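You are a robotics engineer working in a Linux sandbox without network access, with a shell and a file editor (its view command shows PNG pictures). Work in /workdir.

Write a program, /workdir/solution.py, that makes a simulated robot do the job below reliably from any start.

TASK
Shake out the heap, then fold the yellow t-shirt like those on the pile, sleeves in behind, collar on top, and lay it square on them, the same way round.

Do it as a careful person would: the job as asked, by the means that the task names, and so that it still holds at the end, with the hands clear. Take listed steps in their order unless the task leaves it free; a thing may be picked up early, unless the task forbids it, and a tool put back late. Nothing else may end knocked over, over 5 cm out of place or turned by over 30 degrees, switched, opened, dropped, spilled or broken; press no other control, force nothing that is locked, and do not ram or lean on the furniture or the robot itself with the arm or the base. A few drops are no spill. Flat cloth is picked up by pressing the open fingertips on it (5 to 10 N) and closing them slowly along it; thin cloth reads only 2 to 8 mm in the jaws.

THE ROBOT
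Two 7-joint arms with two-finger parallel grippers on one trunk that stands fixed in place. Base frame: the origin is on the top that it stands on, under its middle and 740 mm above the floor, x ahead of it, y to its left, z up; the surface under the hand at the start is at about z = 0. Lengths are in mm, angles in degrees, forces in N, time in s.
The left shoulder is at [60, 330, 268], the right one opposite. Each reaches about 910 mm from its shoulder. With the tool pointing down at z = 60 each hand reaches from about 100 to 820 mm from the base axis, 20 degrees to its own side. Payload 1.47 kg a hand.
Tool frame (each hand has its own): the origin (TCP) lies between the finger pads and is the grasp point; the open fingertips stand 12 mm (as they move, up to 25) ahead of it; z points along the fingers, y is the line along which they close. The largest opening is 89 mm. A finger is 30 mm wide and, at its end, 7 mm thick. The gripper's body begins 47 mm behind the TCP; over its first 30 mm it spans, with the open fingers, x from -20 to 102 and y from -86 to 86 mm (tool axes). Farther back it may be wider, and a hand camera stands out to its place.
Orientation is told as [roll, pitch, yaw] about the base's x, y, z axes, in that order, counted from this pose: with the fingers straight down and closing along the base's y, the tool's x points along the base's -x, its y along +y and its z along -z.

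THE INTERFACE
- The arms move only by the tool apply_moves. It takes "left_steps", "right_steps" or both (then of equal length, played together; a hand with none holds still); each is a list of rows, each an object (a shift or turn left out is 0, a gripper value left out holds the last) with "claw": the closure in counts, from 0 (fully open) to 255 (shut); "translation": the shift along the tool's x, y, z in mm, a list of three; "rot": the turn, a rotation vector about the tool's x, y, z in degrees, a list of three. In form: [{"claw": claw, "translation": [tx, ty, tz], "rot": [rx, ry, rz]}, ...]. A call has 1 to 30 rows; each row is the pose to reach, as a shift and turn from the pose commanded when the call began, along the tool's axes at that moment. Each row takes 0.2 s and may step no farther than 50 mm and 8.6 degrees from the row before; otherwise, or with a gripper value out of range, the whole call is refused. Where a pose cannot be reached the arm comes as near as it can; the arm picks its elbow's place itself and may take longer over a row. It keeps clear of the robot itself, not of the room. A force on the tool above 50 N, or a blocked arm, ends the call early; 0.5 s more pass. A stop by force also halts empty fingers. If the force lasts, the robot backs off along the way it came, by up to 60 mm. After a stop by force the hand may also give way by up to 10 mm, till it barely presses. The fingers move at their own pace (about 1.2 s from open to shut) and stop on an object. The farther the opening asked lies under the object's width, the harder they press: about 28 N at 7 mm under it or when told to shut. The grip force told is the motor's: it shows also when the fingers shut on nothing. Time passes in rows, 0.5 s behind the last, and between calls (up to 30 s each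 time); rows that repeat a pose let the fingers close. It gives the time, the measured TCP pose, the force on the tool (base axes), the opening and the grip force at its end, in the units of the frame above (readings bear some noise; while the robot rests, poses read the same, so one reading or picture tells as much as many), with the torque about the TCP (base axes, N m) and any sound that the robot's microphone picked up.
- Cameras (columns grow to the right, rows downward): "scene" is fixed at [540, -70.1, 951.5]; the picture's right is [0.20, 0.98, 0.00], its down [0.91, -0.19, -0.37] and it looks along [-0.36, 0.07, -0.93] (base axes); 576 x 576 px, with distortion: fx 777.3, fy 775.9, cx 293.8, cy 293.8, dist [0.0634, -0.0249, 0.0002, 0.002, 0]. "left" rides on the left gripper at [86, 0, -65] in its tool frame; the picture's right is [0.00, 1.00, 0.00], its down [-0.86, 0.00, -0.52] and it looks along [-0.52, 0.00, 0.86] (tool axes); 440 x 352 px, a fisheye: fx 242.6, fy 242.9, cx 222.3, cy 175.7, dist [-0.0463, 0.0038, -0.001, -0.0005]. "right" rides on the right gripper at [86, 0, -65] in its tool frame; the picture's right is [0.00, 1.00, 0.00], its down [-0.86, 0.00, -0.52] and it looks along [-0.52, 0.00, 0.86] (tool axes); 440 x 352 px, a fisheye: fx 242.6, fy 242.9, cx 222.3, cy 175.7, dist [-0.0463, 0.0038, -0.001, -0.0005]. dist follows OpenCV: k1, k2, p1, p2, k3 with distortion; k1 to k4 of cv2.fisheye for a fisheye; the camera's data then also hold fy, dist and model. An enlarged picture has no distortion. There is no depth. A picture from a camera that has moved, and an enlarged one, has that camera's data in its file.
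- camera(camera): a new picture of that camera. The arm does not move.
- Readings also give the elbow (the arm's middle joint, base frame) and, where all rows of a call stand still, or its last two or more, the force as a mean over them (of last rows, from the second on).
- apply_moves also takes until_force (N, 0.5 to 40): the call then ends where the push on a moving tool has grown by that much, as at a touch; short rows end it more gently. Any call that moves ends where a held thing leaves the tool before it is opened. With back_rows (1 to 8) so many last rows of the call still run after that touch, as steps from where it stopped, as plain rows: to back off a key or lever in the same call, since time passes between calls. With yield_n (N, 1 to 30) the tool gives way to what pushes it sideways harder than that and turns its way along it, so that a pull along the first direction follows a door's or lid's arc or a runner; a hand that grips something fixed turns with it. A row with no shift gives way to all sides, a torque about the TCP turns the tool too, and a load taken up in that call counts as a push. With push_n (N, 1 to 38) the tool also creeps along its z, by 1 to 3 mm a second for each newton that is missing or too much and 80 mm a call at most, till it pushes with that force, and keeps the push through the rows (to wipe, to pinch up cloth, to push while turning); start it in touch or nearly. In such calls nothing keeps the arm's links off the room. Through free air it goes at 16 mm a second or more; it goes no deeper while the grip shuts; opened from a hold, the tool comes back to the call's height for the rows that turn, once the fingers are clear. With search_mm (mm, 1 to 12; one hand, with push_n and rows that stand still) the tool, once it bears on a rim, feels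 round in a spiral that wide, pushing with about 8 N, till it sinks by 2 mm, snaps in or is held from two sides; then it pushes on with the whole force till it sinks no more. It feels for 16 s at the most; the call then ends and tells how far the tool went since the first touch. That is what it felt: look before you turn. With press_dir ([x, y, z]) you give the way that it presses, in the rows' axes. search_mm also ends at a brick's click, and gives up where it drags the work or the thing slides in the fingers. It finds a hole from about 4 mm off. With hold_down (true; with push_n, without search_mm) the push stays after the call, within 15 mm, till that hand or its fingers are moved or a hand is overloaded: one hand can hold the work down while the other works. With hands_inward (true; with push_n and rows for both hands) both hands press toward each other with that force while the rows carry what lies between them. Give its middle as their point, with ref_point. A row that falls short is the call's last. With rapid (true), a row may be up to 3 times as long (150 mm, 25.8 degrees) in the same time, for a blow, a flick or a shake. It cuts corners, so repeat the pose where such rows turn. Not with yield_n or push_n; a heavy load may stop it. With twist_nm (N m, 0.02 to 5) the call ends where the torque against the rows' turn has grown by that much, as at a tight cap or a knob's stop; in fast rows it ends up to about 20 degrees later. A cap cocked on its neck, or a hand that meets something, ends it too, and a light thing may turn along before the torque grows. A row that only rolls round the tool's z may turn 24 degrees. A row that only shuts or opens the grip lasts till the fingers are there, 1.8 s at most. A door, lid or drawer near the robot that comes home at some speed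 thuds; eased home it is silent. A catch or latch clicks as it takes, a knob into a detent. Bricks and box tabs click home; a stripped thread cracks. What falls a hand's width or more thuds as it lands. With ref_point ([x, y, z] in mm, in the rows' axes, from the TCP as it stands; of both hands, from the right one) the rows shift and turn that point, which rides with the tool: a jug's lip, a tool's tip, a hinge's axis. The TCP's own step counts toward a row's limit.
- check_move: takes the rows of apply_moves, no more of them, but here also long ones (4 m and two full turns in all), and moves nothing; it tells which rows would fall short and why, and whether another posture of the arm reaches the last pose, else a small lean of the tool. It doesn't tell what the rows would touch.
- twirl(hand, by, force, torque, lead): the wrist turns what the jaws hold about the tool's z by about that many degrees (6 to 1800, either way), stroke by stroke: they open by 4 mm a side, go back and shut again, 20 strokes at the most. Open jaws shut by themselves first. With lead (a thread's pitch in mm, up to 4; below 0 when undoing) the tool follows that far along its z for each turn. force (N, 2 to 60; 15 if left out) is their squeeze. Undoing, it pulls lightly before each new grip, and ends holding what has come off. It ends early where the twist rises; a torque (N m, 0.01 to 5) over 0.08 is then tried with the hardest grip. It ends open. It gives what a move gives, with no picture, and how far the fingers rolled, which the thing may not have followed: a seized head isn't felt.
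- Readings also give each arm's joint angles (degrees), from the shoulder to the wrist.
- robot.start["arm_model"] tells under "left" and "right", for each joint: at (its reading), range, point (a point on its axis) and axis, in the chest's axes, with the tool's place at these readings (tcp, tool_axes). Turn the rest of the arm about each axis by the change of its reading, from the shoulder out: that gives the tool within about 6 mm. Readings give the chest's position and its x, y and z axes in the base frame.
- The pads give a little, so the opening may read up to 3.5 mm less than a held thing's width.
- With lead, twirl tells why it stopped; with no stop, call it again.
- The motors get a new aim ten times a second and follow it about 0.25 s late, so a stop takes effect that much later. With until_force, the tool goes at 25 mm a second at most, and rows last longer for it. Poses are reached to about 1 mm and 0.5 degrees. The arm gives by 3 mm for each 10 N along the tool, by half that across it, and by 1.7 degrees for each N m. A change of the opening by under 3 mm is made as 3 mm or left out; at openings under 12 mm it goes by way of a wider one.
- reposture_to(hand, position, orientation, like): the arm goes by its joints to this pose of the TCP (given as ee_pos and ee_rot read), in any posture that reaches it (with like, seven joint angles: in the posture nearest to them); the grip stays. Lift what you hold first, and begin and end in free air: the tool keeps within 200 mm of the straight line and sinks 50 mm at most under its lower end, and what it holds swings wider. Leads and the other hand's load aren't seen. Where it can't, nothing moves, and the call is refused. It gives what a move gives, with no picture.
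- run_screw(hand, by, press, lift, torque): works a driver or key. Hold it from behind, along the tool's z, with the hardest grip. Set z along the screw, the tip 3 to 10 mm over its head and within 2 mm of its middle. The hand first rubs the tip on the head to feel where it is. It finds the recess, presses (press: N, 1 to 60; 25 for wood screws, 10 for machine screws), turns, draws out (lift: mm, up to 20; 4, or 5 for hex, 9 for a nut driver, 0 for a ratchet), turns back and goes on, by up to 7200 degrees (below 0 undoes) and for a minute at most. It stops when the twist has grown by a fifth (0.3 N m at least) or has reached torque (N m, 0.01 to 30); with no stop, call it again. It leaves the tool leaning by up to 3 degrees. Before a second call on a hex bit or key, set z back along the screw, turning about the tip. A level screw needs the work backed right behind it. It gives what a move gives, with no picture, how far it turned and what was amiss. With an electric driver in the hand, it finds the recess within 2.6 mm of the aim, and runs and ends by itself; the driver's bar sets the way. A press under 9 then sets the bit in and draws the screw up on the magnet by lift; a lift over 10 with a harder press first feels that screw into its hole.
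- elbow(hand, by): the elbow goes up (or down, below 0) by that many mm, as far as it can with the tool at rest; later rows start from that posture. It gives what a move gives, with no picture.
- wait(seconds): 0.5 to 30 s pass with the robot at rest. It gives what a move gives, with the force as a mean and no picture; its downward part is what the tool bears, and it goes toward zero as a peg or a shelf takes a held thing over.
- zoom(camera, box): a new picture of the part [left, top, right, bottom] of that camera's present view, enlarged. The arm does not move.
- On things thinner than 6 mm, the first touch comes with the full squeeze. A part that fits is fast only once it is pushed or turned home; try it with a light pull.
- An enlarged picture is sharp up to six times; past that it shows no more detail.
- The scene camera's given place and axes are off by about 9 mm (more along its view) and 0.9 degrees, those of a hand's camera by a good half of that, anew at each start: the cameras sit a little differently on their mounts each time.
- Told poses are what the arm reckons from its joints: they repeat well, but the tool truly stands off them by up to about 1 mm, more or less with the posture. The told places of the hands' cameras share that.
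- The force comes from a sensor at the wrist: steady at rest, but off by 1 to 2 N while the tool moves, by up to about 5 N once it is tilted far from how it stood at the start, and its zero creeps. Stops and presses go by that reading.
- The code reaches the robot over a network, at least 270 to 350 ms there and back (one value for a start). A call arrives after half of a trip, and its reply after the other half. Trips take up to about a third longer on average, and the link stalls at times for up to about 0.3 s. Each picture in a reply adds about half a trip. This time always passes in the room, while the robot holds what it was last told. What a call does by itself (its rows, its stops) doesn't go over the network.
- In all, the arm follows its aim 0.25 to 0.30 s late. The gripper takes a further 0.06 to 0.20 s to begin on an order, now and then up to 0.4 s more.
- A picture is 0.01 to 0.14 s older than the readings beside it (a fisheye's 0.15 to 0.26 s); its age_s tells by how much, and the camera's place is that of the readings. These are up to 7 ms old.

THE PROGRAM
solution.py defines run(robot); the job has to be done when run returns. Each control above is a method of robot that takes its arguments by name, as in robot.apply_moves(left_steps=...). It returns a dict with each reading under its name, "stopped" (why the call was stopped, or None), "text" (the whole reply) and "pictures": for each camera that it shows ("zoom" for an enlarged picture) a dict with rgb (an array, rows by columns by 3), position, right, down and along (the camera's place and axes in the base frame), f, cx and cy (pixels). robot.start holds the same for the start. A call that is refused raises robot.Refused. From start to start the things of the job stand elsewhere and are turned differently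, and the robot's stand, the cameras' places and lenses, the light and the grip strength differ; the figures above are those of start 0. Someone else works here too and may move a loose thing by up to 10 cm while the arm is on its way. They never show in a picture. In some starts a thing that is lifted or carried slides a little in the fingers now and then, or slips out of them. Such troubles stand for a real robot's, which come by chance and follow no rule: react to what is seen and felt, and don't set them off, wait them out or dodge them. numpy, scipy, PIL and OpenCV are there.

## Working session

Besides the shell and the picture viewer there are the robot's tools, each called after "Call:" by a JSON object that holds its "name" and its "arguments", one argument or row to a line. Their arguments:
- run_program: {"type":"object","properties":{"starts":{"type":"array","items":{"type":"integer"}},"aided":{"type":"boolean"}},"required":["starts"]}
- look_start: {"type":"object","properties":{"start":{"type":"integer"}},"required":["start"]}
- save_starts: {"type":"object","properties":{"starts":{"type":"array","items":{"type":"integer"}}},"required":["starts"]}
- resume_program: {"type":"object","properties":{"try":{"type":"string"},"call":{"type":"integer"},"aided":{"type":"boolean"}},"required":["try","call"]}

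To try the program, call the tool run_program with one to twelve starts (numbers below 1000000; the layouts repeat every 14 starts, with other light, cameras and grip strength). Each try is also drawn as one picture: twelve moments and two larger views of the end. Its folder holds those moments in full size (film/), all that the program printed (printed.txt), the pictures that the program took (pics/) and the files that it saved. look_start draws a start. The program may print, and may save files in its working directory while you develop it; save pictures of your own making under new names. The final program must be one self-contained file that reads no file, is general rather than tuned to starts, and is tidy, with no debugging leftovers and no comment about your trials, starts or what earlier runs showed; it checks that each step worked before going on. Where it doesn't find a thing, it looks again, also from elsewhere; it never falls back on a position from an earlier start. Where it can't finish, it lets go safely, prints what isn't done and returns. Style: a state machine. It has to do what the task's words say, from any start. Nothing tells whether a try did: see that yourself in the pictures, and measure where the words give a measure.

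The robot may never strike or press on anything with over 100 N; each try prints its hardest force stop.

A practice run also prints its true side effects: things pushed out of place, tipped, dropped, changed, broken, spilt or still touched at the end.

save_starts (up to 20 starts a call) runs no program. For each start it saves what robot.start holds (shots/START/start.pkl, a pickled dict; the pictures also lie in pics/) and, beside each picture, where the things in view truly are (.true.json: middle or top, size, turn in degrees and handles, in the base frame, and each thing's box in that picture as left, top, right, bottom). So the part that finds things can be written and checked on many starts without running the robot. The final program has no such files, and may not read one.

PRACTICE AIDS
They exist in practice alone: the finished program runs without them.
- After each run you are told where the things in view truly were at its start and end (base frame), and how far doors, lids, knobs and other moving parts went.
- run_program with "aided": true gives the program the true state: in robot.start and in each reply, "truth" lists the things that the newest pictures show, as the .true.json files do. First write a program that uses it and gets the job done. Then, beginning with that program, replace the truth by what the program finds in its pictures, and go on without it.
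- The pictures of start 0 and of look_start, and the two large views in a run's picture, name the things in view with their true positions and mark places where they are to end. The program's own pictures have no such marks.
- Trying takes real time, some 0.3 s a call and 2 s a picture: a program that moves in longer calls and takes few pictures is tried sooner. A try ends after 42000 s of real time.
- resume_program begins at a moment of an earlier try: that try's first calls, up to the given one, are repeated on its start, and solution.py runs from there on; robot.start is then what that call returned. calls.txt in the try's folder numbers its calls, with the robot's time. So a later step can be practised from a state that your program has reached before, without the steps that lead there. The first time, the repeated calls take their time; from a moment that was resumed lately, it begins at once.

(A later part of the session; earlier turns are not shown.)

```bash
cd /workdir && cat src/p0_head.py src/p1_motion.py
```

```text
"""Shake out the yellow t-shirt, fold it like those on the pile and lay it on them.

Lengths are in mm and angles in degrees. Work is done in the table's frame: the base frame turned
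about z so that x points straight at the table's far edge.
"""
import itertools
from collections import Counter
from contextlib import suppress
from dataclasses import dataclass, field, replace

import cv2
import numpy as np
from scipy.spatial.transform import Rotation

HANDS = ("left", "right")
SIDE = {"left": 1, "right": -1}
OTHER = {"left": "right", "right": "left"}


def unit(v):
    return np.asarray(v, float) / (np.linalg.norm(v) + 1e-9)


def bearing(v):
    return float(np.degrees(np.arctan2(v[1], v[0])))


def heading(angle):
    return np.array([np.cos(np.radians(angle)), np.sin(np.radians(angle))])


def leftward(v):
    return np.array([-v[1], v[0]])


def turned(v, angle):
    return heading(bearing(v) + angle) * np.linalg.norm(v)


def nearest(angle, to, period=360):
    """The angle that equals `angle` up to whole periods and lies nearest to `to`."""
    return to + (angle - to + period / 2) % period - period / 2


def angle_between(a, b):
    return nearest(bearing(b) - bearing(a), 0)


class Setback(Exception):
    """A step did not work; the scene has to be looked at anew."""


# ---------------------------------------------------------------------------------------------
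# Arms: a model that foresees postures and clearances, and the moves built on it.
# A pose is [x, y, z, lean x, lean y, yaw]: where the fingertips are and which way they point.

TOOL_DOWN = np.diag([-1.0, 1.0, -1.0])
FINGER = 25.0           # fingertips ahead of the TCP
FINGER_CORNER = 11.0    # half the width of a fingertip
ELBOW_RANGE = (42, 178)
WANTED_GAP = 22.0
WALL = 680.0            # free room behind the table's far edge
MOST_ROWS = 30
HAND_BALLS = np.array([  # x, y, z from the fingertips in tool axes, and radius
    [0, 0, -272, 48], [0, 0, -210, 42], [0, 0, -155, 42], [0, 28, -112, 38], [0, -28, -112, 38],
    [88, 0, -97, 24], [52, 0, -125, 14], [-42, 0, -108, 22],
    [0, 44, -62, 24], [0, -44, -62, 24], [0, 0, -24, 26]], float)
BALL_RADII = np.r_[82, 82, 74, 74, 55, 55, 56, 56, 50, 48, 48, 48, 48, HAND_BALLS[:, 3]]
STAND, UPPER_ARM, WRIST, HAND, FINGERS = 4, 6, 10, 13, -3   # where these parts end or begin among the balls
MAST_BALLS = np.array([[0, 0, 15, 56], [8, 0, 62, 46]]
                      + [[-5 - 0.07 * h, 0, 100 + h, 30] for h in range(0, 650, 50)], float)
LEAN_GRID = np.array([(a, b) for a in range(-32, 33, 8) for b in range(-32, 33, 8)
                      if np.hypot(a, b) <= 34], float)
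MOST_LEAN = 66.0
PILE_TOP = 40.0


def tool_axes(poses):
    poses = np.atleast_2d(poses)
    zero = np.zeros(len(poses))
    lean = Rotation.from_rotvec(np.c_[poses[:, 4], -poses[:, 3], zero], degrees=True)
    yaw = Rotation.from_rotvec(np.c_[zero, zero, poses[:, 5]], degrees=True)
    return (lean * yaw).as_matrix() @ TOOL_DOWN


def tcp_of(pose):
    """The TCP that brings the lowest corner of the fingertips to the pose's height."""
    axes = tool_axes(pose)[0]
    return pose[:3] - FINGER * axes[:, 2] + [0, 0, FINGER_CORNER * abs(axes[2, 0])]


def turn_between(a, b):
    """How far the tool turns on the way from one pose to another."""
    straight = Rotation.from_matrix(tool_axes(a)[0].T @ tool_axes(b)[0]).magnitude()
    return max(np.degrees(straight), np.linalg.norm(b[3:] - a[3:]))


def gaps(centres, radii, other_centres, other_radii):
    """Smallest gap between each set of balls and each of the other sets."""
    a = centres.reshape(-1, 3).astype(np.float32)
    b = other_centres.reshape(-1, 3).astype(np.float32)
    square = (a * a).sum(1)[:, None] + (b * b).sum(1) - 2 * a @ b.T
    apart = np.sqrt(np.maximum(square, 0)).reshape(len(centres), len(radii), len(other_centres), -1)
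    return ((apart - other_radii.astype(np.float32)).min(3) - radii[:, None]).min(1)


def arm_gaps(left_balls, right_balls):
    """The gaps between postures of the two arms, with room for elbows and wrists to stray."""
    padded = np.r_[BALL_RADII[UPPER_ARM:HAND] + 12, BALL_RADII[HAND:]]
    return np.minimum(gaps(left_balls, BALL_RADII, right_balls, BALL_RADII),
                      gaps(left_balls[:, UPPER_ARM:], padded, right_balls[:, UPPER_ARM:], padded))


class Arm:
    """Kinematics of one arm, for many postures at once."""

    def __init__(self, model, chest, frame):
        self.zero = np.array(model["at"], float)
        self.limits = np.array(model["range"], float)
        self.limits[3] = ELBOW_RANGE
        self.points = (np.array(model["point"]) + chest) @ frame.T
        self.axes = np.array([unit(a) for a in model["axis"]]) @ frame.T
        self.tool = frame @ np.array(model["tool_axes"]).T
        self.tip = frame @ (np.array(model["tcp"]) + chest) + FINGER * self.tool[:, 2]
        self.skews = np.array([np.cross(np.eye(3), a) for a in self.axes])
        self.shoulder = self.points[0]

    def chain(self, joints):
        turn = np.radians(joints - self.zero)[:, :, None, None]
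        steps = np.eye(3) + np.sin(turn) * self.skews + (1 - np.cos(turn)) * (self.skews @ self.skews)
        rot = np.broadcast_to(np.eye(3), (len(joints), 3, 3))
        place, last = np.zeros((len(joints), 3)), np.zeros(3)
        points, axes = [], []
        for i in range(7):
            place = place + rot @ (self.points[i] - last)
            last = self.points[i]
            points.append(place)
            axes.append(rot @ self.axes[i])
            rot = rot @ steps[:, i]
        return np.stack(points, 1), np.stack(axes, 1), place + rot @ (self.tip - last), rot @ self.tool

    def follow(self, joints, start, goals, pieces=4):
        """The postures in which straight moves to the goal poses end, and by how far they miss."""
        joints = np.tile(joints, (len(goals), 1))
        for share in [*np.linspace(0, 1, pieces + 1)[1:], 1, 1]:
            poses = start + share * (goals - start)
            points, axes, tip, tool = self.chain(joints)
            twist = np.cross(tool, tool_axes(poses), axis=1).sum(2) / 2
            error = np.c_[(poses[:, :3] - tip) / 300, twist]
            jacobian = np.concatenate([np.cross(axes, tip[:, None] - points) / 300, axes], 2)
            gram = jacobian.transpose(0, 2, 1) @ jacobian + 2e-3 * np.eye(6)
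            joints = joints + np.degrees(jacobian @ np.linalg.solve(gram, error[..., None]))[..., 0]
        return joints, 300 * np.linalg.norm(error, axis=1)

    def upright(self, pose):
        """The posture with the elbow on top that reaches a pose."""
        azimuth = bearing(pose[:2] - self.shoulder[:2])
        joints = np.array([0.0, 0, 0, 110, 0, 70, 0])
        joints[0] = self.axes[0, 2] * (azimuth - bearing(self.chain(joints[None])[2][0] - self.shoulder))
        seed = np.r_[self.chain(joints[None])[2][0], 0, 0, azimuth + 180]
        return self.follow(joints, seed, pose[None], 12)[0][0]

    def easy_lean(self, xy):
        """The hand leans to reach far out, and the other way to work close to its own stand."""
        out = np.asarray(xy) - self.shoulder[:2]
        return unit(out) * np.interp(np.linalg.norm(out), [90, 230, 620, 905], [-45, 0, 0, 58])

    def balls(self, joints):
        points, axes, tip, tool = self.chain(joints)
        shoulder, bend, elbow, wrist = (points[:, i] for i in (0, 2, 3, 4))
        forearm = ((wrist - elbow) * axes[:, 4]).sum(1)[:, None] * axes[:, 4]
        arm = [shoulder * [1, 1, 0.2], shoulder * [1, 1, 0.55],
               shoulder + 48 * axes[:, 1], shoulder - 48 * axes[:, 1],
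               0.62 * shoulder + 0.38 * bend, 0.3 * shoulder + 0.7 * bend,
               elbow + 35 * axes[:, 3], elbow - 35 * axes[:, 3],
               wrist - 0.75 * forearm, wrist - 0.5 * forearm, wrist - 0.25 * forearm,
               wrist + 28 * axes[:, 5], wrist - 28 * axes[:, 5]]
        hand = tip[:, None] + HAND_BALLS[:, :3] @ tool.transpose(0, 2, 1)
        return np.concatenate([np.stack(arm, 1), hand], 1)


@dataclass
class Aim:
    """Where one hand is to go. The lean is only a wish; without one the hand keeps its lean."""
    xy: object
    z: float
    yaw: float
    lean: object = (0, 0)
    level: bool = False     # both fingertips have to stay equally high


@dataclass
class Leg:
    """A straight stretch of motion of one or both hands."""
    aims: dict = field(default_factory=dict)
    jaws: dict = field(default_factory=dict)    # openings
    pace: float = 46                            # mm a row
    rest: int = 0                               # rows to stay at the end


@dataclass
class Plan:
    poses: dict
    joints: dict
    stations: list = field(default_factory=list)    # (leg, the poses along it)
    cost: float = 0.0
    worst: float = np.inf                           # least clearance, or less if out of reach
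    safe: bool = True


class Arms:
    """Plans and plays the moves of both arms."""

    def __init__(self, robot):
        self.robot = robot
        self.reading = robot.start
        self.jaws = {hand: 89.0 for hand in HANDS}
        self.set_room(0.0, None, None)

    def set_room(self, angle, edge, pile):
        """Turn the frame to the table; its far edge and the pile bound the free room."""
        start = self.robot.start
        self.frame = Rotation.from_euler("z", -angle, degrees=True).as_matrix()
        self.arm = {h: Arm(start["arm_model"][h], np.array(start["chest position"]), self.frame)
                    for h in HANDS}
        self.mast = MAST_BALLS[:, :3] @ self.frame.T
        self.edge, self.pile = edge, pile
        self.pose = {h: self.measured(h) for h in HANDS}

    def joints(self, hand):
        return np.array(self.reading[hand + "_joint angles"], float)

    def opening(self, hand):
        return self.reading[hand + "_opening"]

    def measured(self, hand, yaw_near=None):
        rot = Rotation.from_euler("xyz", self.reading[hand + "_ee_rot"], degrees=True).as_matrix()
        axes = self.frame @ rot @ TOOL_DOWN
        tip = self.frame @ self.reading[hand + "_ee_pos"] + FINGER * axes[:, 2]
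        tip[2] -= FINGER_CORNER * abs(axes[2, 0])
        lean = unit(axes[:2, 2]) * np.degrees(np.arctan2(np.hypot(*axes[:2, 2]), -axes[2, 2]))
        spin = TOOL_DOWN @ tool_axes(np.r_[tip, lean, 0])[0].T @ axes @ TOOL_DOWN
        if yaw_near is None:
            yaw_near = self.easy_yaw(hand, tip) + SIDE[hand] * self.joints(hand)[6]
        return np.r_[tip, lean, nearest(bearing(spin[:, 0]), yaw_near)]

    def easy_yaw(self, hand, xy):
        """The yaw at which the wrist is in the middle of its range."""
        return bearing(np.asarray(xy)[:2] - self.arm[hand].shoulder[:2]) + 180

    def yaws(self, hand, xy, closing):
        """The two yaws at which the fingers close along a direction."""
        first = nearest(bearing(closing) - 90, self.easy_yaw(hand, xy), 180)
        return first, nearest(first + 180, self.easy_yaw(hand, xy))

    def room_gap(self, balls):
        """Clearance of each posture from the table, the things on it, the wall and its own stand."""
        moving, radii = balls[:, STAND:], BALL_RADII[STAND:]
        gap = gaps(moving, radii, self.mast[None], MAST_BALLS[:, 3])[:, 0]
        own = np.linalg.norm(balls[:, WRIST:, None] - balls[:, None, :STAND], axis=3)
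        own[:, FINGERS:] -= 13
        gap = np.minimum(gap, (own - BALL_RADII[WRIST:, None] - BALL_RADII[:STAND]).min((1, 2)))
        own = np.linalg.norm(balls[:, HAND:, None] - balls[:, None, STAND:UPPER_ARM], axis=3)
        gap = np.minimum(gap, (own - BALL_RADII[HAND:, None] - BALL_RADII[STAND:UPPER_ARM]).min((1, 2)) + 8)
        above = moving[..., 2] - radii
        gap = np.minimum(gap, above[:, :-1].min(1) + 8)
        if self.pile is not None:
            beyond = self.pile.centre[1] - moving[..., 1] + radii
            behind = moving[..., 0] - radii - (self.edge - WALL)
            low = np.maximum(150 - beyond, above - 120)
            tall = np.maximum(380 - beyond, above - 500)
            back = np.maximum.reduce([200 - beyond, above - 320, behind - 280])
            pile = 3 * np.maximum(self.pile.outside(moving[..., :2]) - radii - 6, above - PILE_TOP + 14)
            gap = np.minimum(gap, np.minimum.reduce([behind, low, tall, back, pile]).min(1))
        return gap

    def _choices(self, hand, plan, aim):
        """Candidate poses for a hand's next station with their postures, balls, costs and margins."""
        arm, pose, joints = self.arm[hand], plan.poses[hand], plan.joints[hand]
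        if aim is None:
            return pose[None], joints[None], arm.balls(joints[None]), np.zeros(1), np.full(1, np.inf)
        if aim.lean is None:
            leans = wish = pose[None, 3:5]
        elif aim.level:
            wish = aim.lean
            leans = np.arange(-56, 57, 4.0)[:, None] * heading(aim.yaw)
        else:
            wish = aim.lean
            leans = LEAN_GRID + wish
            leans = leans[np.linalg.norm(leans, axis=1) < MOST_LEAN]
        goals = np.array([[*aim.xy, aim.z, *lean, aim.yaw] for lean in leans])
        postures, miss = arm.follow(joints, pose, goals)
        balls = arm.balls(postures)
        slack = np.minimum(postures - arm.limits[:, 0], arm.limits[:, 1] - postures).min(1)
        halfway = arm.balls((joints + postures) / 2)
        margin = np.minimum.reduce([self.room_gap(balls), self.room_gap(halfway), 4 * slack, 30 - 5 * miss])
        cost = (((leans - wish) / 20) ** 2 + ((leans - pose[3:5]) / 30) ** 2).sum(1)
        cost += (((postures - joints) / 80) ** 2).sum(1) + (np.maximum(WANTED_GAP - margin, 0) / 7) ** 2
        return goals, postures, balls, cost, margin

    def clearance(self):
        balls = [self.arm[h].balls(self.joints(h)[None]) for h in HANDS]
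        return min(arm_gaps(*balls)[0, 0], *(self.room_gap(b)[0] for b in balls))

    def plan(self, legs, least=-9):
        """Choose the leans along some legs so that the arms reach and stay clear."""
        plan = Plan(dict(self.pose), {h: self.joints(h) for h in HANDS})
        least = min(least, self.clearance() - 3)
        for leg in legs:
            start = dict(plan.poses)
            shifts = {h: np.r_[a.xy, a.z, a.yaw] - start[h][[0, 1, 2, 5]] for h, a in leg.aims.items()}
            pieces = max([1] + [round(np.linalg.norm(s * [1, 1, 1, 2]) / 100) for s in shifts.values()])
            poses = []
            for share in np.arange(1, pieces + 1) / pieces:
                aims = {}
                for h, a in leg.aims.items():
                    x, y, z, yaw = start[h][[0, 1, 2, 5]] + share * shifts[h]
                    lean = None if a.lean is None else self.arm[h].easy_lean((x, y)) + a.lean
                    aims[h] = Aim((x, y), z, yaw, lean, a.level and share == 1)
                left, right = (self._choices(h, plan, aims.get(h)) for h in HANDS)
                between = arm_gaps(left[2], right[2])
                cost = left[3][:, None] + right[3] + (np.maximum(WANTED_GAP - between, 0) / 7) ** 2
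                i, j = np.unravel_index(cost.argmin(), cost.shape)
                joints = {"left": left[1][i], "right": right[1][j]}
                passing = arm_gaps(*(self.arm[h].balls(np.linspace(plan.joints[h], joints[h], 5)[1:])
                                     for h in HANDS))
                plan.poses, plan.joints = {"left": left[0][i], "right": right[0][j]}, joints
                plan.cost += cost[i, j]
                plan.worst = min(plan.worst, passing.diagonal().min(), left[4][i], right[4][j])
                if plan.worst < least:
                    plan.safe = False
                    return plan
                poses.append(plan.poses)
            plan.stations.append((leg, poses))
        return plan

    def best(self, options, legs_of, least=0):
        """The option whose legs are the easiest for the arms, or None if none is safe."""
        plans = [self.plan(legs_of(option), least) for option in options]
        costs = [(plan.cost, i) for i, plan in enumerate(plans) if plan.safe]
        return options[min(costs)[1]] if costs else None

    def keeps(self, legs, least):
        """Whether some legs keep a clearance."""
        return self.plan(legs, least).worst >= least

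    def move(self, legs, **stops):
        plan = self.plan(legs)
        if not plan.safe:
            raise Setback("a move is out of reach or too tight")
        hands = [h for h in HANDS if any(h in leg.aims or h in leg.jaws for leg in legs)]
        rows, last = [], self.pose
        turn_limit = 22 if stops.get("rapid") else 7.8
        for leg, stations in plan.stations:
            line = [last] + stations
            lengths = [max(max(np.linalg.norm(tcp_of(b[h]) - tcp_of(a[h])) / leg.pace,
                               turn_between(a[h], b[h]) / turn_limit, 1e-3) for h in hands)
                       for a, b in zip(line, stations)]
            marks = np.r_[0, np.cumsum(lengths)]
            count = max(1, int(np.ceil(marks[-1] - 0.01)))
            for mark in np.r_[np.linspace(0, marks[-1], count + 1)[1:], [marks[-1]] * leg.rest]:
                poses = {h: np.array([np.interp(mark, marks, values)
                                      for values in zip(*(p[h] for p in line))]) for h in hands}
                rows.append((poses, leg.jaws))
            last = stations[-1]
        size = int(np.ceil(len(rows) / np.ceil(len(rows) / MOST_ROWS)))
        for first in range(0, len(rows), size):
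            if self._play(rows[first:first + size], stops):
                return True
        return False

    def _play(self, rows, stops):
        """Send one call's rows; tells whether it ended at the force asked for."""
        steps = {}
        for hand in rows[0][0]:
            axes, tcp = tool_axes(self.pose[hand])[0], tcp_of(self.pose[hand])
            steps[hand + "_steps"] = []
            for poses, jaws in rows:
                turn = Rotation.from_matrix(axes.T @ tool_axes(poses[hand])[0])
                row = {"translation": (axes.T @ (tcp_of(poses[hand]) - tcp)).tolist(),
                       "rot": turn.as_rotvec(degrees=True).tolist()}
                if hand in jaws:
                    self.jaws[hand] = jaws[hand]
                    row["claw"] = int(round(np.interp(jaws[hand], [0, 8.1, 88.8], [255, 230, 0])))
                steps[hand + "_steps"].append(row)
        self.reading = self.robot.apply_moves(**steps, **stops)
        stopped, short = self.reading["stopped"], False
        for hand, goal in rows[-1][0].items():
            pose = self.measured(hand, goal[5])
            give = 0.5 * np.linalg.norm(self.reading[hand + "_contact_force"])
            missed = np.linalg.norm((pose - goal) * [1, 1, 0.4, 2, 2, 2]) > 10 + give
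            self.pose[hand] = self.measured(hand) if missed else pose if stopped else goal
            short |= missed
        if stopped and "until_force" in stops and "left the tool" not in stopped:
            return True
        if stopped or short:
            raise Setback(stopped or "an arm fell short")
        return False

    def swing_gap(self, hand, posture, other_posture):
        """The least clearance while an arm goes to a posture by its joints."""
        way = self.arm[hand].balls(np.linspace(self.joints(hand), posture, 12))
        other = self.arm[OTHER[hand]].balls(other_posture[None])
        return min(gaps(way, BALL_RADII, other, BALL_RADII)[1:].min(), self.room_gap(way)[1:].min() + 10)

    def settle(self, hand, pose):
        """Bring an empty hand to a pose by its joints, with the elbow on top, unless it stands so."""
        posture = self.arm[hand].upright(pose)
        if np.abs(posture - self.joints(hand)).max() < 12:
            return True
        if self.swing_gap(hand, posture, self.joints(OTHER[hand])) < 0:
            return False
        rot = Rotation.from_matrix(self.frame.T @ tool_axes(pose)[0] @ TOOL_DOWN)
        try:
            self.reading = self.robot.reposture_to(
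                hand=hand, position=(self.frame.T @ tcp_of(pose)).tolist(),
                orientation=rot.as_euler("xyz", degrees=True).tolist(), like=posture.tolist())
        except self.robot.Refused:
            return False
        self.pose[hand] = self.measured(hand)
        return not self.reading["stopped"]
```

```bash
cd /workdir && cat src/p2_vision.py
```

```text
# ---------------------------------------------------------------------------------------------
# Seeing: pictures are redrawn as maps of a level plane, and shapes are measured on these.

MAP_CORNER = np.array([660.0, 560.0])   # x and y of a map's first pixel
MAP_SIZE = (960, 540)
PIXEL = 1.5
YELLOW, RED = (11, 32, 135), (-12, 9, 105)      # ranges of hue, and the least saturation
HEM_PER_WIDTH = 1.65                    # a shirt's width, in widths of a folded one
SHOULDER_PER_WIDTH = 0.645              # and the length of its shoulder, out to the line of its side


def to_pixels(xy):
    return ((MAP_CORNER - np.asarray(xy)) / PIXEL)[..., ::-1]


def to_plane(pixels):
    return MAP_CORNER - np.asarray(pixels, float)[..., ::-1] * PIXEL


def disc(radius):
    size = 2 * int(radius / PIXEL) + 1
    return cv2.getStructuringElement(cv2.MORPH_ELLIPSE, (size, size))


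def plane_to_picture(picture, frame, height):
    """The homography from a map's pixels to those of an enlarged picture."""
    axes = np.array([picture["right"], picture["down"], picture["along"]]) @ frame.T
    lens = np.array([[picture["f"], 0, picture["cx"]], [0, picture["f"], picture["cy"]], [0, 0, 1]])
    corner = np.r_[MAP_CORNER, height] - frame @ picture["position"]
    return lens @ axes @ np.c_[[0, -PIXEL, 0], [-PIXEL, 0, 0], corner]


def remounted(picture, error):
    """A picture's camera data set right by the turn and shift of the camera on its mount."""
    axes = np.array([picture["right"], picture["down"], picture["along"]])
    right, down, along = Rotation.from_rotvec(error[:3], degrees=True).as_matrix() @ axes
    return {**picture, "right": right, "down": down, "along": along,
            "position": picture["position"] + error[3:] @ axes}


class View:
    """An enlarged picture as a map of the plane at some height."""

    def __init__(self, picture, frame, height):
        self.rgb = cv2.warpPerspective(
            np.ascontiguousarray(picture["rgb"]), plane_to_picture(picture, frame, height), MAP_SIZE,
            flags=cv2.INTER_LINEAR | cv2.WARP_INVERSE_MAP)
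        self.hue, self.colour, self.light = cv2.split(
            cv2.cvtColor(cv2.GaussianBlur(self.rgb, (3, 3), 0), cv2.COLOR_RGB2HSV))

    def tinted(self, low, high, colour):
        hue = (self.hue.astype(int) - low) % 180 <= high - low
        return (hue & (self.colour > colour) & (self.light > 22)).astype(np.uint8)

    def shapes(self, mask):
        mask = cv2.morphologyEx(mask, cv2.MORPH_CLOSE, disc(3))
        mask = cv2.morphologyEx(mask, cv2.MORPH_OPEN, disc(3))
        contours = cv2.findContours(mask, cv2.RETR_EXTERNAL, cv2.CHAIN_APPROX_NONE)[0]
        contours = [c for c in contours if cv2.contourArea(c) * PIXEL ** 2 > 6000]
        return sorted((Shape(c) for c in contours), key=lambda s: -s.area)

    def shirt(self):
        return next(iter(self.shapes(self.tinted(*YELLOW))), None)

    def pile(self):
        """The red shape that is most like a folded shirt."""
        for shape in self.shapes(self.tinted(*RED)):
            if 170 < shape.size.min() and shape.size.max() < 300 and shape.fill > 0.8:
                return shape
        return None

    def print_area(self, shape):
        """How much of the red print on the shirt's front shows within a shape."""
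        return float((self.tinted(*RED) & cv2.erode(shape.mask, disc(9))).sum()) * PIXEL ** 2

    def red_beside(self, pile):
        """A generous mask of the red things other than the pile."""
        return cv2.dilate(self.tinted(*RED) & ~cv2.dilate(pile.mask, disc(14)), disc(10))

    def pile_beside(self, shape, other_red):
        """How far the pile shows beside a shape that lies on it."""
        both = self.shapes(self.tinted(*RED) & ~other_red | cv2.dilate(shape.mask, disc(3)))
        return shape.outside(min(both, key=lambda s: s.outside(shape.centre)).points).max()

    def collar_way(self, shape):
        """The way from a folded shirt's middle to the side with the collar's seams, and how clearly."""
        light = np.log(self.light + 8.0)
        seams = np.maximum(cv2.GaussianBlur(light, (0, 0), 4) - cv2.GaussianBlur(light, (0, 0), 1.2), 0)
        inner = np.argwhere(cv2.erode(shape.mask, disc(16)))
        offsets, values = to_plane(inner[:, ::-1]) - shape.centre, seams[tuple(inner.T)]
        ways = [heading(shape.angle + turn) for turn in (0, 90, 180, 270)]
        scores = [np.mean(values[(offsets @ w > 35) & (np.abs(offsets @ leftward(w)) < 45)] ** 2) for w in ways]
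        order = np.argsort(scores)
        return ways[order[-1]], scores[order[-1]] / scores[order[-2]]


def far_edge(views):
    """Bearing and distance of the line at which the blue top ends over the green floor."""
    points, normals = [], []
    for view in views:
        blue = cv2.GaussianBlur(view.tinted(88, 125, 35).astype(np.float32), (0, 0), 2.5)
        green = cv2.GaussianBlur(view.tinted(36, 87, 35).astype(np.float32), (0, 0), 2.5)
        at = np.nonzero((np.abs(blue - green) < 0.25) & (blue + green > 0.7))
        points.append(to_plane(np.c_[at[1], at[0]]))
        normals.append(np.stack([slope[at] for slope in np.gradient(blue - green)], 1))
    points, normals = np.vstack(points), np.vstack(normals)
    normals /= np.linalg.norm(normals, axis=1, keepdims=True) + 1e-9
    best = np.zeros(len(points), bool)
    for angle in np.arange(-65, 65.5, 1.0):
        distance = points @ heading(angle)
        facing = (normals @ heading(angle) > 0.9) & (distance > 250)
        if facing.any():
            counts = np.convolve(np.bincount((distance[facing] / 4).astype(int)), np.ones(3), "same")
            on_line = facing & (np.abs(distance - 4 * counts.argmax() - 2) < 6)
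            best = on_line if on_line.sum() > best.sum() else best
    if best.sum() < 150:
        return None
    dx, dy, x, y = cv2.fitLine(points[best].astype(np.float32), cv2.DIST_HUBER, 0, 0.01, 0.01).ravel()
    angle = nearest(bearing((dx, dy)) - 90, 0, 180)
    return angle, float(np.array([x, y]) @ heading(angle))


def mount_errors(shots, frame, edge):
    """How each hand's camera sits on its mount: the errors with which all maps of the table agree."""
    spread = np.array([0.6, 0.6, 0.6, 4.0, 4.0, 4.0])
    ahead = to_plane(np.c_[np.zeros(MAP_SIZE[1]), np.arange(MAP_SIZE[1])])[:, :1]
    errors = {hand: np.zeros(6) for hand in HANDS}

    def marks(picture, blur):
        """Where the top is blue and where it bears light lines, and where it is bare enough to tell."""
        view = View(picture, frame, 0)
        blue, green = view.tinted(86, 115, 45), view.tinted(36, 85, 30)
        blue &= view.light > 0.6 * np.median(view.light[blue > 0])
        bare = cv2.erode(cv2.morphologyEx(blue | green, cv2.MORPH_CLOSE, disc(3)), disc(6))
        bare = (bare * (ahead > 75) * (ahead < edge + 40)).astype(np.float32)
        light = np.log(view.light + np.float32(8))
        lines = np.clip(8 * (light - cv2.medianBlur(light, 5)), 0, 1) * (ahead < edge - 12)
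        layers = np.dstack([blue * bare, lines * bare, bare]).astype(np.float32)
        layers = cv2.GaussianBlur(layers, (0, 0), blur / PIXEL)
        return layers[..., :2] / (layers[..., 2:] + 1e-4), layers[..., 2] > 0.7

    for blur in (14, 14, 8, 8, 4, 4, 2.5, 2.5, 2.5):
        step = max(2, int(blur / PIXEL / 1.5))
        rows, columns = np.mgrid[0:MAP_SIZE[1]:step, 0:MAP_SIZE[0]:step]
        pixels = np.stack([columns, rows], -1).astype(float)
        maps = []
        for hand, raw in shots:
            picture = remounted(raw, errors[hand])
            values, seen = marks(picture, blur)
            down, across = (slope[::step, ::step] for slope in np.gradient(values, axis=(0, 1)))
            back = np.linalg.inv(plane_to_picture(picture, frame, 0))
            change = np.zeros(rows.shape + (2, 12), np.float32)
            for k, nudge in enumerate(np.diag(spread)):
                moved = back @ plane_to_picture(remounted(raw, errors[hand] + nudge), frame, 0)
                flow = cv2.perspectiveTransform(pixels, moved) - pixels
                change[..., 6 * HANDS.index(hand) + k] = across * flow[..., :1] + down * flow[..., 1:]
            maps.append((values[::step, ::step], seen[::step, ::step], change))
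        slopes, misfits = [], []
        for (values, seen, change), (values2, seen2, change2) in itertools.combinations(maps, 2):
            both = seen & seen2
            slopes.append((change[both] - change2[both]).reshape(-1, 12))
            misfits.append((values[both] - values2[both]).ravel())
        slopes, misfits = np.vstack(slopes), np.concatenate(misfits)
        weighted = slopes.T * (4 / (1 + (misfits / 0.25) ** 2))
        now = np.concatenate([errors[hand] / spread for hand in HANDS])
        now -= np.linalg.solve(weighted @ slopes + np.eye(12), weighted @ misfits + now)
        errors = {"left": now[:6] * spread, "right": now[6:] * spread}
    return errors


@dataclass
class Tip:
    index: int      # of its point in the outline
    xy: object
    way: object     # where it points
    cover: float    # the cloth's share of a disc round it


@dataclass
class Edge:
    left: Tip       # as seen from inside the shape
    right: Tip
    out: object
    span: float
    dent: float
    bulge: float


@dataclass
class Neck:
    xy: object
    up: object
    misfit: float

    def side_line(self, side, half_shirt):
        out = side * leftward(self.up)
        return Line(out, self.xy @ out + half_shirt)


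class Shape:
    """The outline of a piece of cloth."""

    def __init__(self, contour):
        self.mask = cv2.drawContours(np.zeros(MAP_SIZE[::-1], np.uint8), [contour], -1, 1, -1)
        self.pixels = contour[:, 0]
        self.points = to_plane(self.pixels)
        self.area = cv2.contourArea(contour) * PIXEL ** 2
        centre, size, self.angle = cv2.minAreaRect(self.points.astype(np.float32))
        self.centre, self.size = np.array(centre), np.array(size)
        self.fill = self.area / self.size.prod()

    def outside(self, xy):
        """How far points lie outside the rectangle round the shape."""
        axes = np.array([heading(self.angle), heading(self.angle + 90)])
        return (np.abs((xy - self.centre) @ axes.T) - self.size / 2).max(-1)

    def tips(self, radius=50):
        """The corners and points that stand out, the sharpest first."""
        kernel = disc(radius).astype(np.float32)
        cover = cv2.filter2D(self.mask.astype(np.float32), -1, kernel / kernel.sum())
        cover = cover[self.pixels[:, 1], self.pixels[:, 0]]
        cloth = to_plane(np.argwhere(self.mask)[:, ::-1])
        tips = []
        for i in np.argsort(cover):
            if cover[i] > 0.42:
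                break
            if all(np.linalg.norm(self.points[i] - tip.xy) > radius for tip in tips):
                near = cloth[np.linalg.norm(cloth - self.points[i], axis=1) < radius]
                tips.append(Tip(i, self.points[i], unit(self.points[i] - near.mean(0)), cover[i]))
        return tips

    def end(self, way):
        """The tip that lies farthest one way."""
        index = np.argmax(self.points @ way)
        xy = self.points[index]
        near = self.points[np.linalg.norm(self.points - xy, axis=1) < 50]
        return Tip(index, xy, unit(xy - near.mean(0)), 0.0)

    def reach(self, way, across):
        """How far the outline goes one way, at some offsets to the left of that way."""
        depth, offset = self.points @ way, self.points @ leftward(way)
        return np.array([depth[np.abs(offset - a) < 2].max(initial=-1e4) for a in np.atleast_1d(across)])

    def side(self, way, start, end):
        """The straight line fitted to the outline's side that faces one way, between two points."""
        across = np.linspace(start @ leftward(way), end @ leftward(way), 24)
        depth = self.reach(way, across)
        slope, level = np.polyfit(across, depth, 1)
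        normal = unit(way - slope * leftward(way))
        return Line(normal, level * (normal @ way), np.abs(depth - slope * across - level).max())

    def neck(self, up, across, half, search=60):
        """The collar's middle near some offset: the outline dips there and is mirrored about it."""
        steps = np.arange(0, half, 3.0)
        for _ in range(2):
            offsets = across + np.arange(-search - half, search + half, 1.5)
            depth = self.reach(up, offsets)
            fits = []
            for centre in across + np.arange(-search, search, 1.5):
                left, right = (np.interp(centre + side * steps, offsets, depth) for side in (1, -1))
                slope = (left - right) @ steps / (2 * steps @ steps)
                mean = (left + right) / 2
                dip = mean[(steps > 40) & (steps < 70)].max() - mean[0]
                misfit = np.abs(left - right - 2 * slope * steps).mean() - 0.2 * np.std(mean)
                if min(left.min(), right.min()) > -1e3 and 4 < dip < 35:
                    fits.append((misfit, centre, slope, left[0]))
            if not fits:
                return None
            misfit, centre, slope, level = min(fits)
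            xy = up * level + leftward(up) * centre
            up = unit(up - slope * leftward(up))
            across, search = xy @ leftward(up), 20
        return Neck(xy, up, misfit) if misfit < 1.5 else None

    def far_neck(self):
        """The neck of a shirt whose shoulders lie open on the side away from the robot."""
        ups = [heading(angle) for angle in (-20, 0, 20)]
        necks = [self.neck(up, self.centre @ leftward(up), 115, 150) for up in ups]
        return min((n for n in necks if n and n.up[0] > 0.7), key=lambda n: n.misfit, default=None)

    def edges(self):
        """Each two tips, with the way that the outline between them faces and how far it strays."""
        tips = sorted(self.tips(), key=lambda tip: tip.index)
        for a, b in itertools.permutations(tips, 2):
            part = np.roll(self.points, -a.index, 0)[:(b.index - a.index) % len(self.points) + 1]
            out = -leftward(unit(b.xy - a.xy))
            stray = (part - a.xy) @ out
            yield Edge(b, a, out, np.linalg.norm(b.xy - a.xy), -stray.min(), stray.max())

    def hem(self, width):
        """The straight edge of about this length, away from the robot, with a square corner at each end."""
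        def square(tip, way):
            return 0.19 < tip.cover < 0.34 and tip.way @ unit(way) > 0.9

        found = [e for e in self.edges() if abs(e.span / width - 1) < 0.12 and max(e.dent, e.bulge) < 22
                 and e.out[0] > -0.4
                 and square(e.left, e.out + leftward(e.out)) and square(e.right, e.out - leftward(e.out))]
        return min(found, key=lambda e: max(e.dent, e.bulge) + 100 * abs(e.span / width - 1), default=None)

    def free_edges(self):
        """The edges away from the robot whose ends may be two neighbouring corners, the likeliest first."""
        found = [e for e in self.edges() if 195 < e.span < 500 and e.out[0] > -0.4 and e.dent < 45 and e.bulge < 90]
        return sorted(found, key=lambda e: e.left.cover + e.right.cover - 0.15 * e.out[0]
                      + (4 * e.dent + e.bulge - e.span) / 1000)


@dataclass
class Line:
    normal: object
    level: float
    rough: float = 0.0      # the outline's largest distance from it

    def shifted(self, by):
        return Line(self.normal, self.level + by)

    def beyond(self, xy):
        return np.asarray(xy) @ self.normal - self.level

    def meet(self, other):
        return np.linalg.solve([self.normal, other.normal], [self.level, other.level])


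class Packet:
    """A shirt that is folded in half, with its collar about some way."""

    def __init__(self, shape, way):
        self.way = heading(nearest(shape.angle, bearing(way), 90))
        depth, left = shape.points @ self.way, leftward(self.way)
        self.fold = shape.side(-self.way, shape.centre - 70 * left, shape.centre + 70 * left)
        start, middle, end = (self.way * at for at in (depth.min() + 20, depth.min() + 140, depth.max() - 65))
        self.sides = [shape.side(out, start, middle) for out in (left, -left)]      # left and right of that way
        self.rough = max(self.fold.rough, *(shape.side(out, start, end).rough for out in (left, -left)))
        self.length, self.width = np.ptp(depth), np.ptp(shape.points @ left)


class Crosswise:
    """A shirt that lies along the table's edge with its hem to the right."""

    def __init__(self, shape, folded_width, sides_folded=False):
        self.out = np.array([1.0, 0])
        far_points = shape.points[shape.points[:, 0] > shape.centre[0] - 30]
        for _ in range(2):
            self.axis = leftward(self.out)
            first, self.top = (far_points @ self.axis).min(), (shape.points @ self.axis).max()
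            start, shoulder, armpit = (self.axis * at for at in (first + 45, self.top - 60, self.top - 270))
            self.near = shape.side(-self.out, start, shoulder)
            self.far = shape.side(self.out, start, shoulder if sides_folded else armpit)
            self.out = unit(self.far.normal - self.near.normal * sides_folded)
        self.axis = leftward(self.out)
        first, self.top = (far_points @ self.axis).min(), (shape.points @ self.axis).max()
        corner = self.far.meet(Line(self.axis, first))
        self.hem = shape.side(-self.axis, corner - 25 * self.out, corner - 175 * self.out)
        self.length = self.top - self.hem.meet(self.far.shifted(-100)) @ self.axis
        self.ends = {"right": Line(self.axis, first + 30), "left": Line(self.axis, self.top - 50)}
        self.widths = {hand: -self.near.beyond(self.far.meet(end)) for hand, end in self.ends.items()}
        self.beyond = self.far.beyond(shape.points).max()      # the sleeve, or what sticks out
        self.hem_skew = abs(angle_between(self.hem.normal, -self.axis))
        self.taper = abs(angle_between(self.far.normal, -self.near.normal))
        neck = shape.neck(self.axis, self.near.level - folded_width / 2, 75, 45)
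        self.collar = -float(self.near.beyond(neck.xy)) if neck else np.inf     # from the near side
        far_half = self.far.beyond(shape.points) > -HEM_PER_WIDTH * folded_width / 2
        off_peak = shape.points - shape.points[np.argmax(np.where(far_half, shape.points @ self.axis, -np.inf))]
        on_shoulder = np.abs(np.linalg.norm(off_peak, axis=1) - SHOULDER_PER_WIDTH * folded_width) < 2
        shoulder = shape.points[np.argmax(np.where(on_shoulder, off_peak @ self.out, -np.inf))]
        self.sleeve_seam = Line(self.far.normal, shoulder @ self.far.normal)    # the far side's line up there
```

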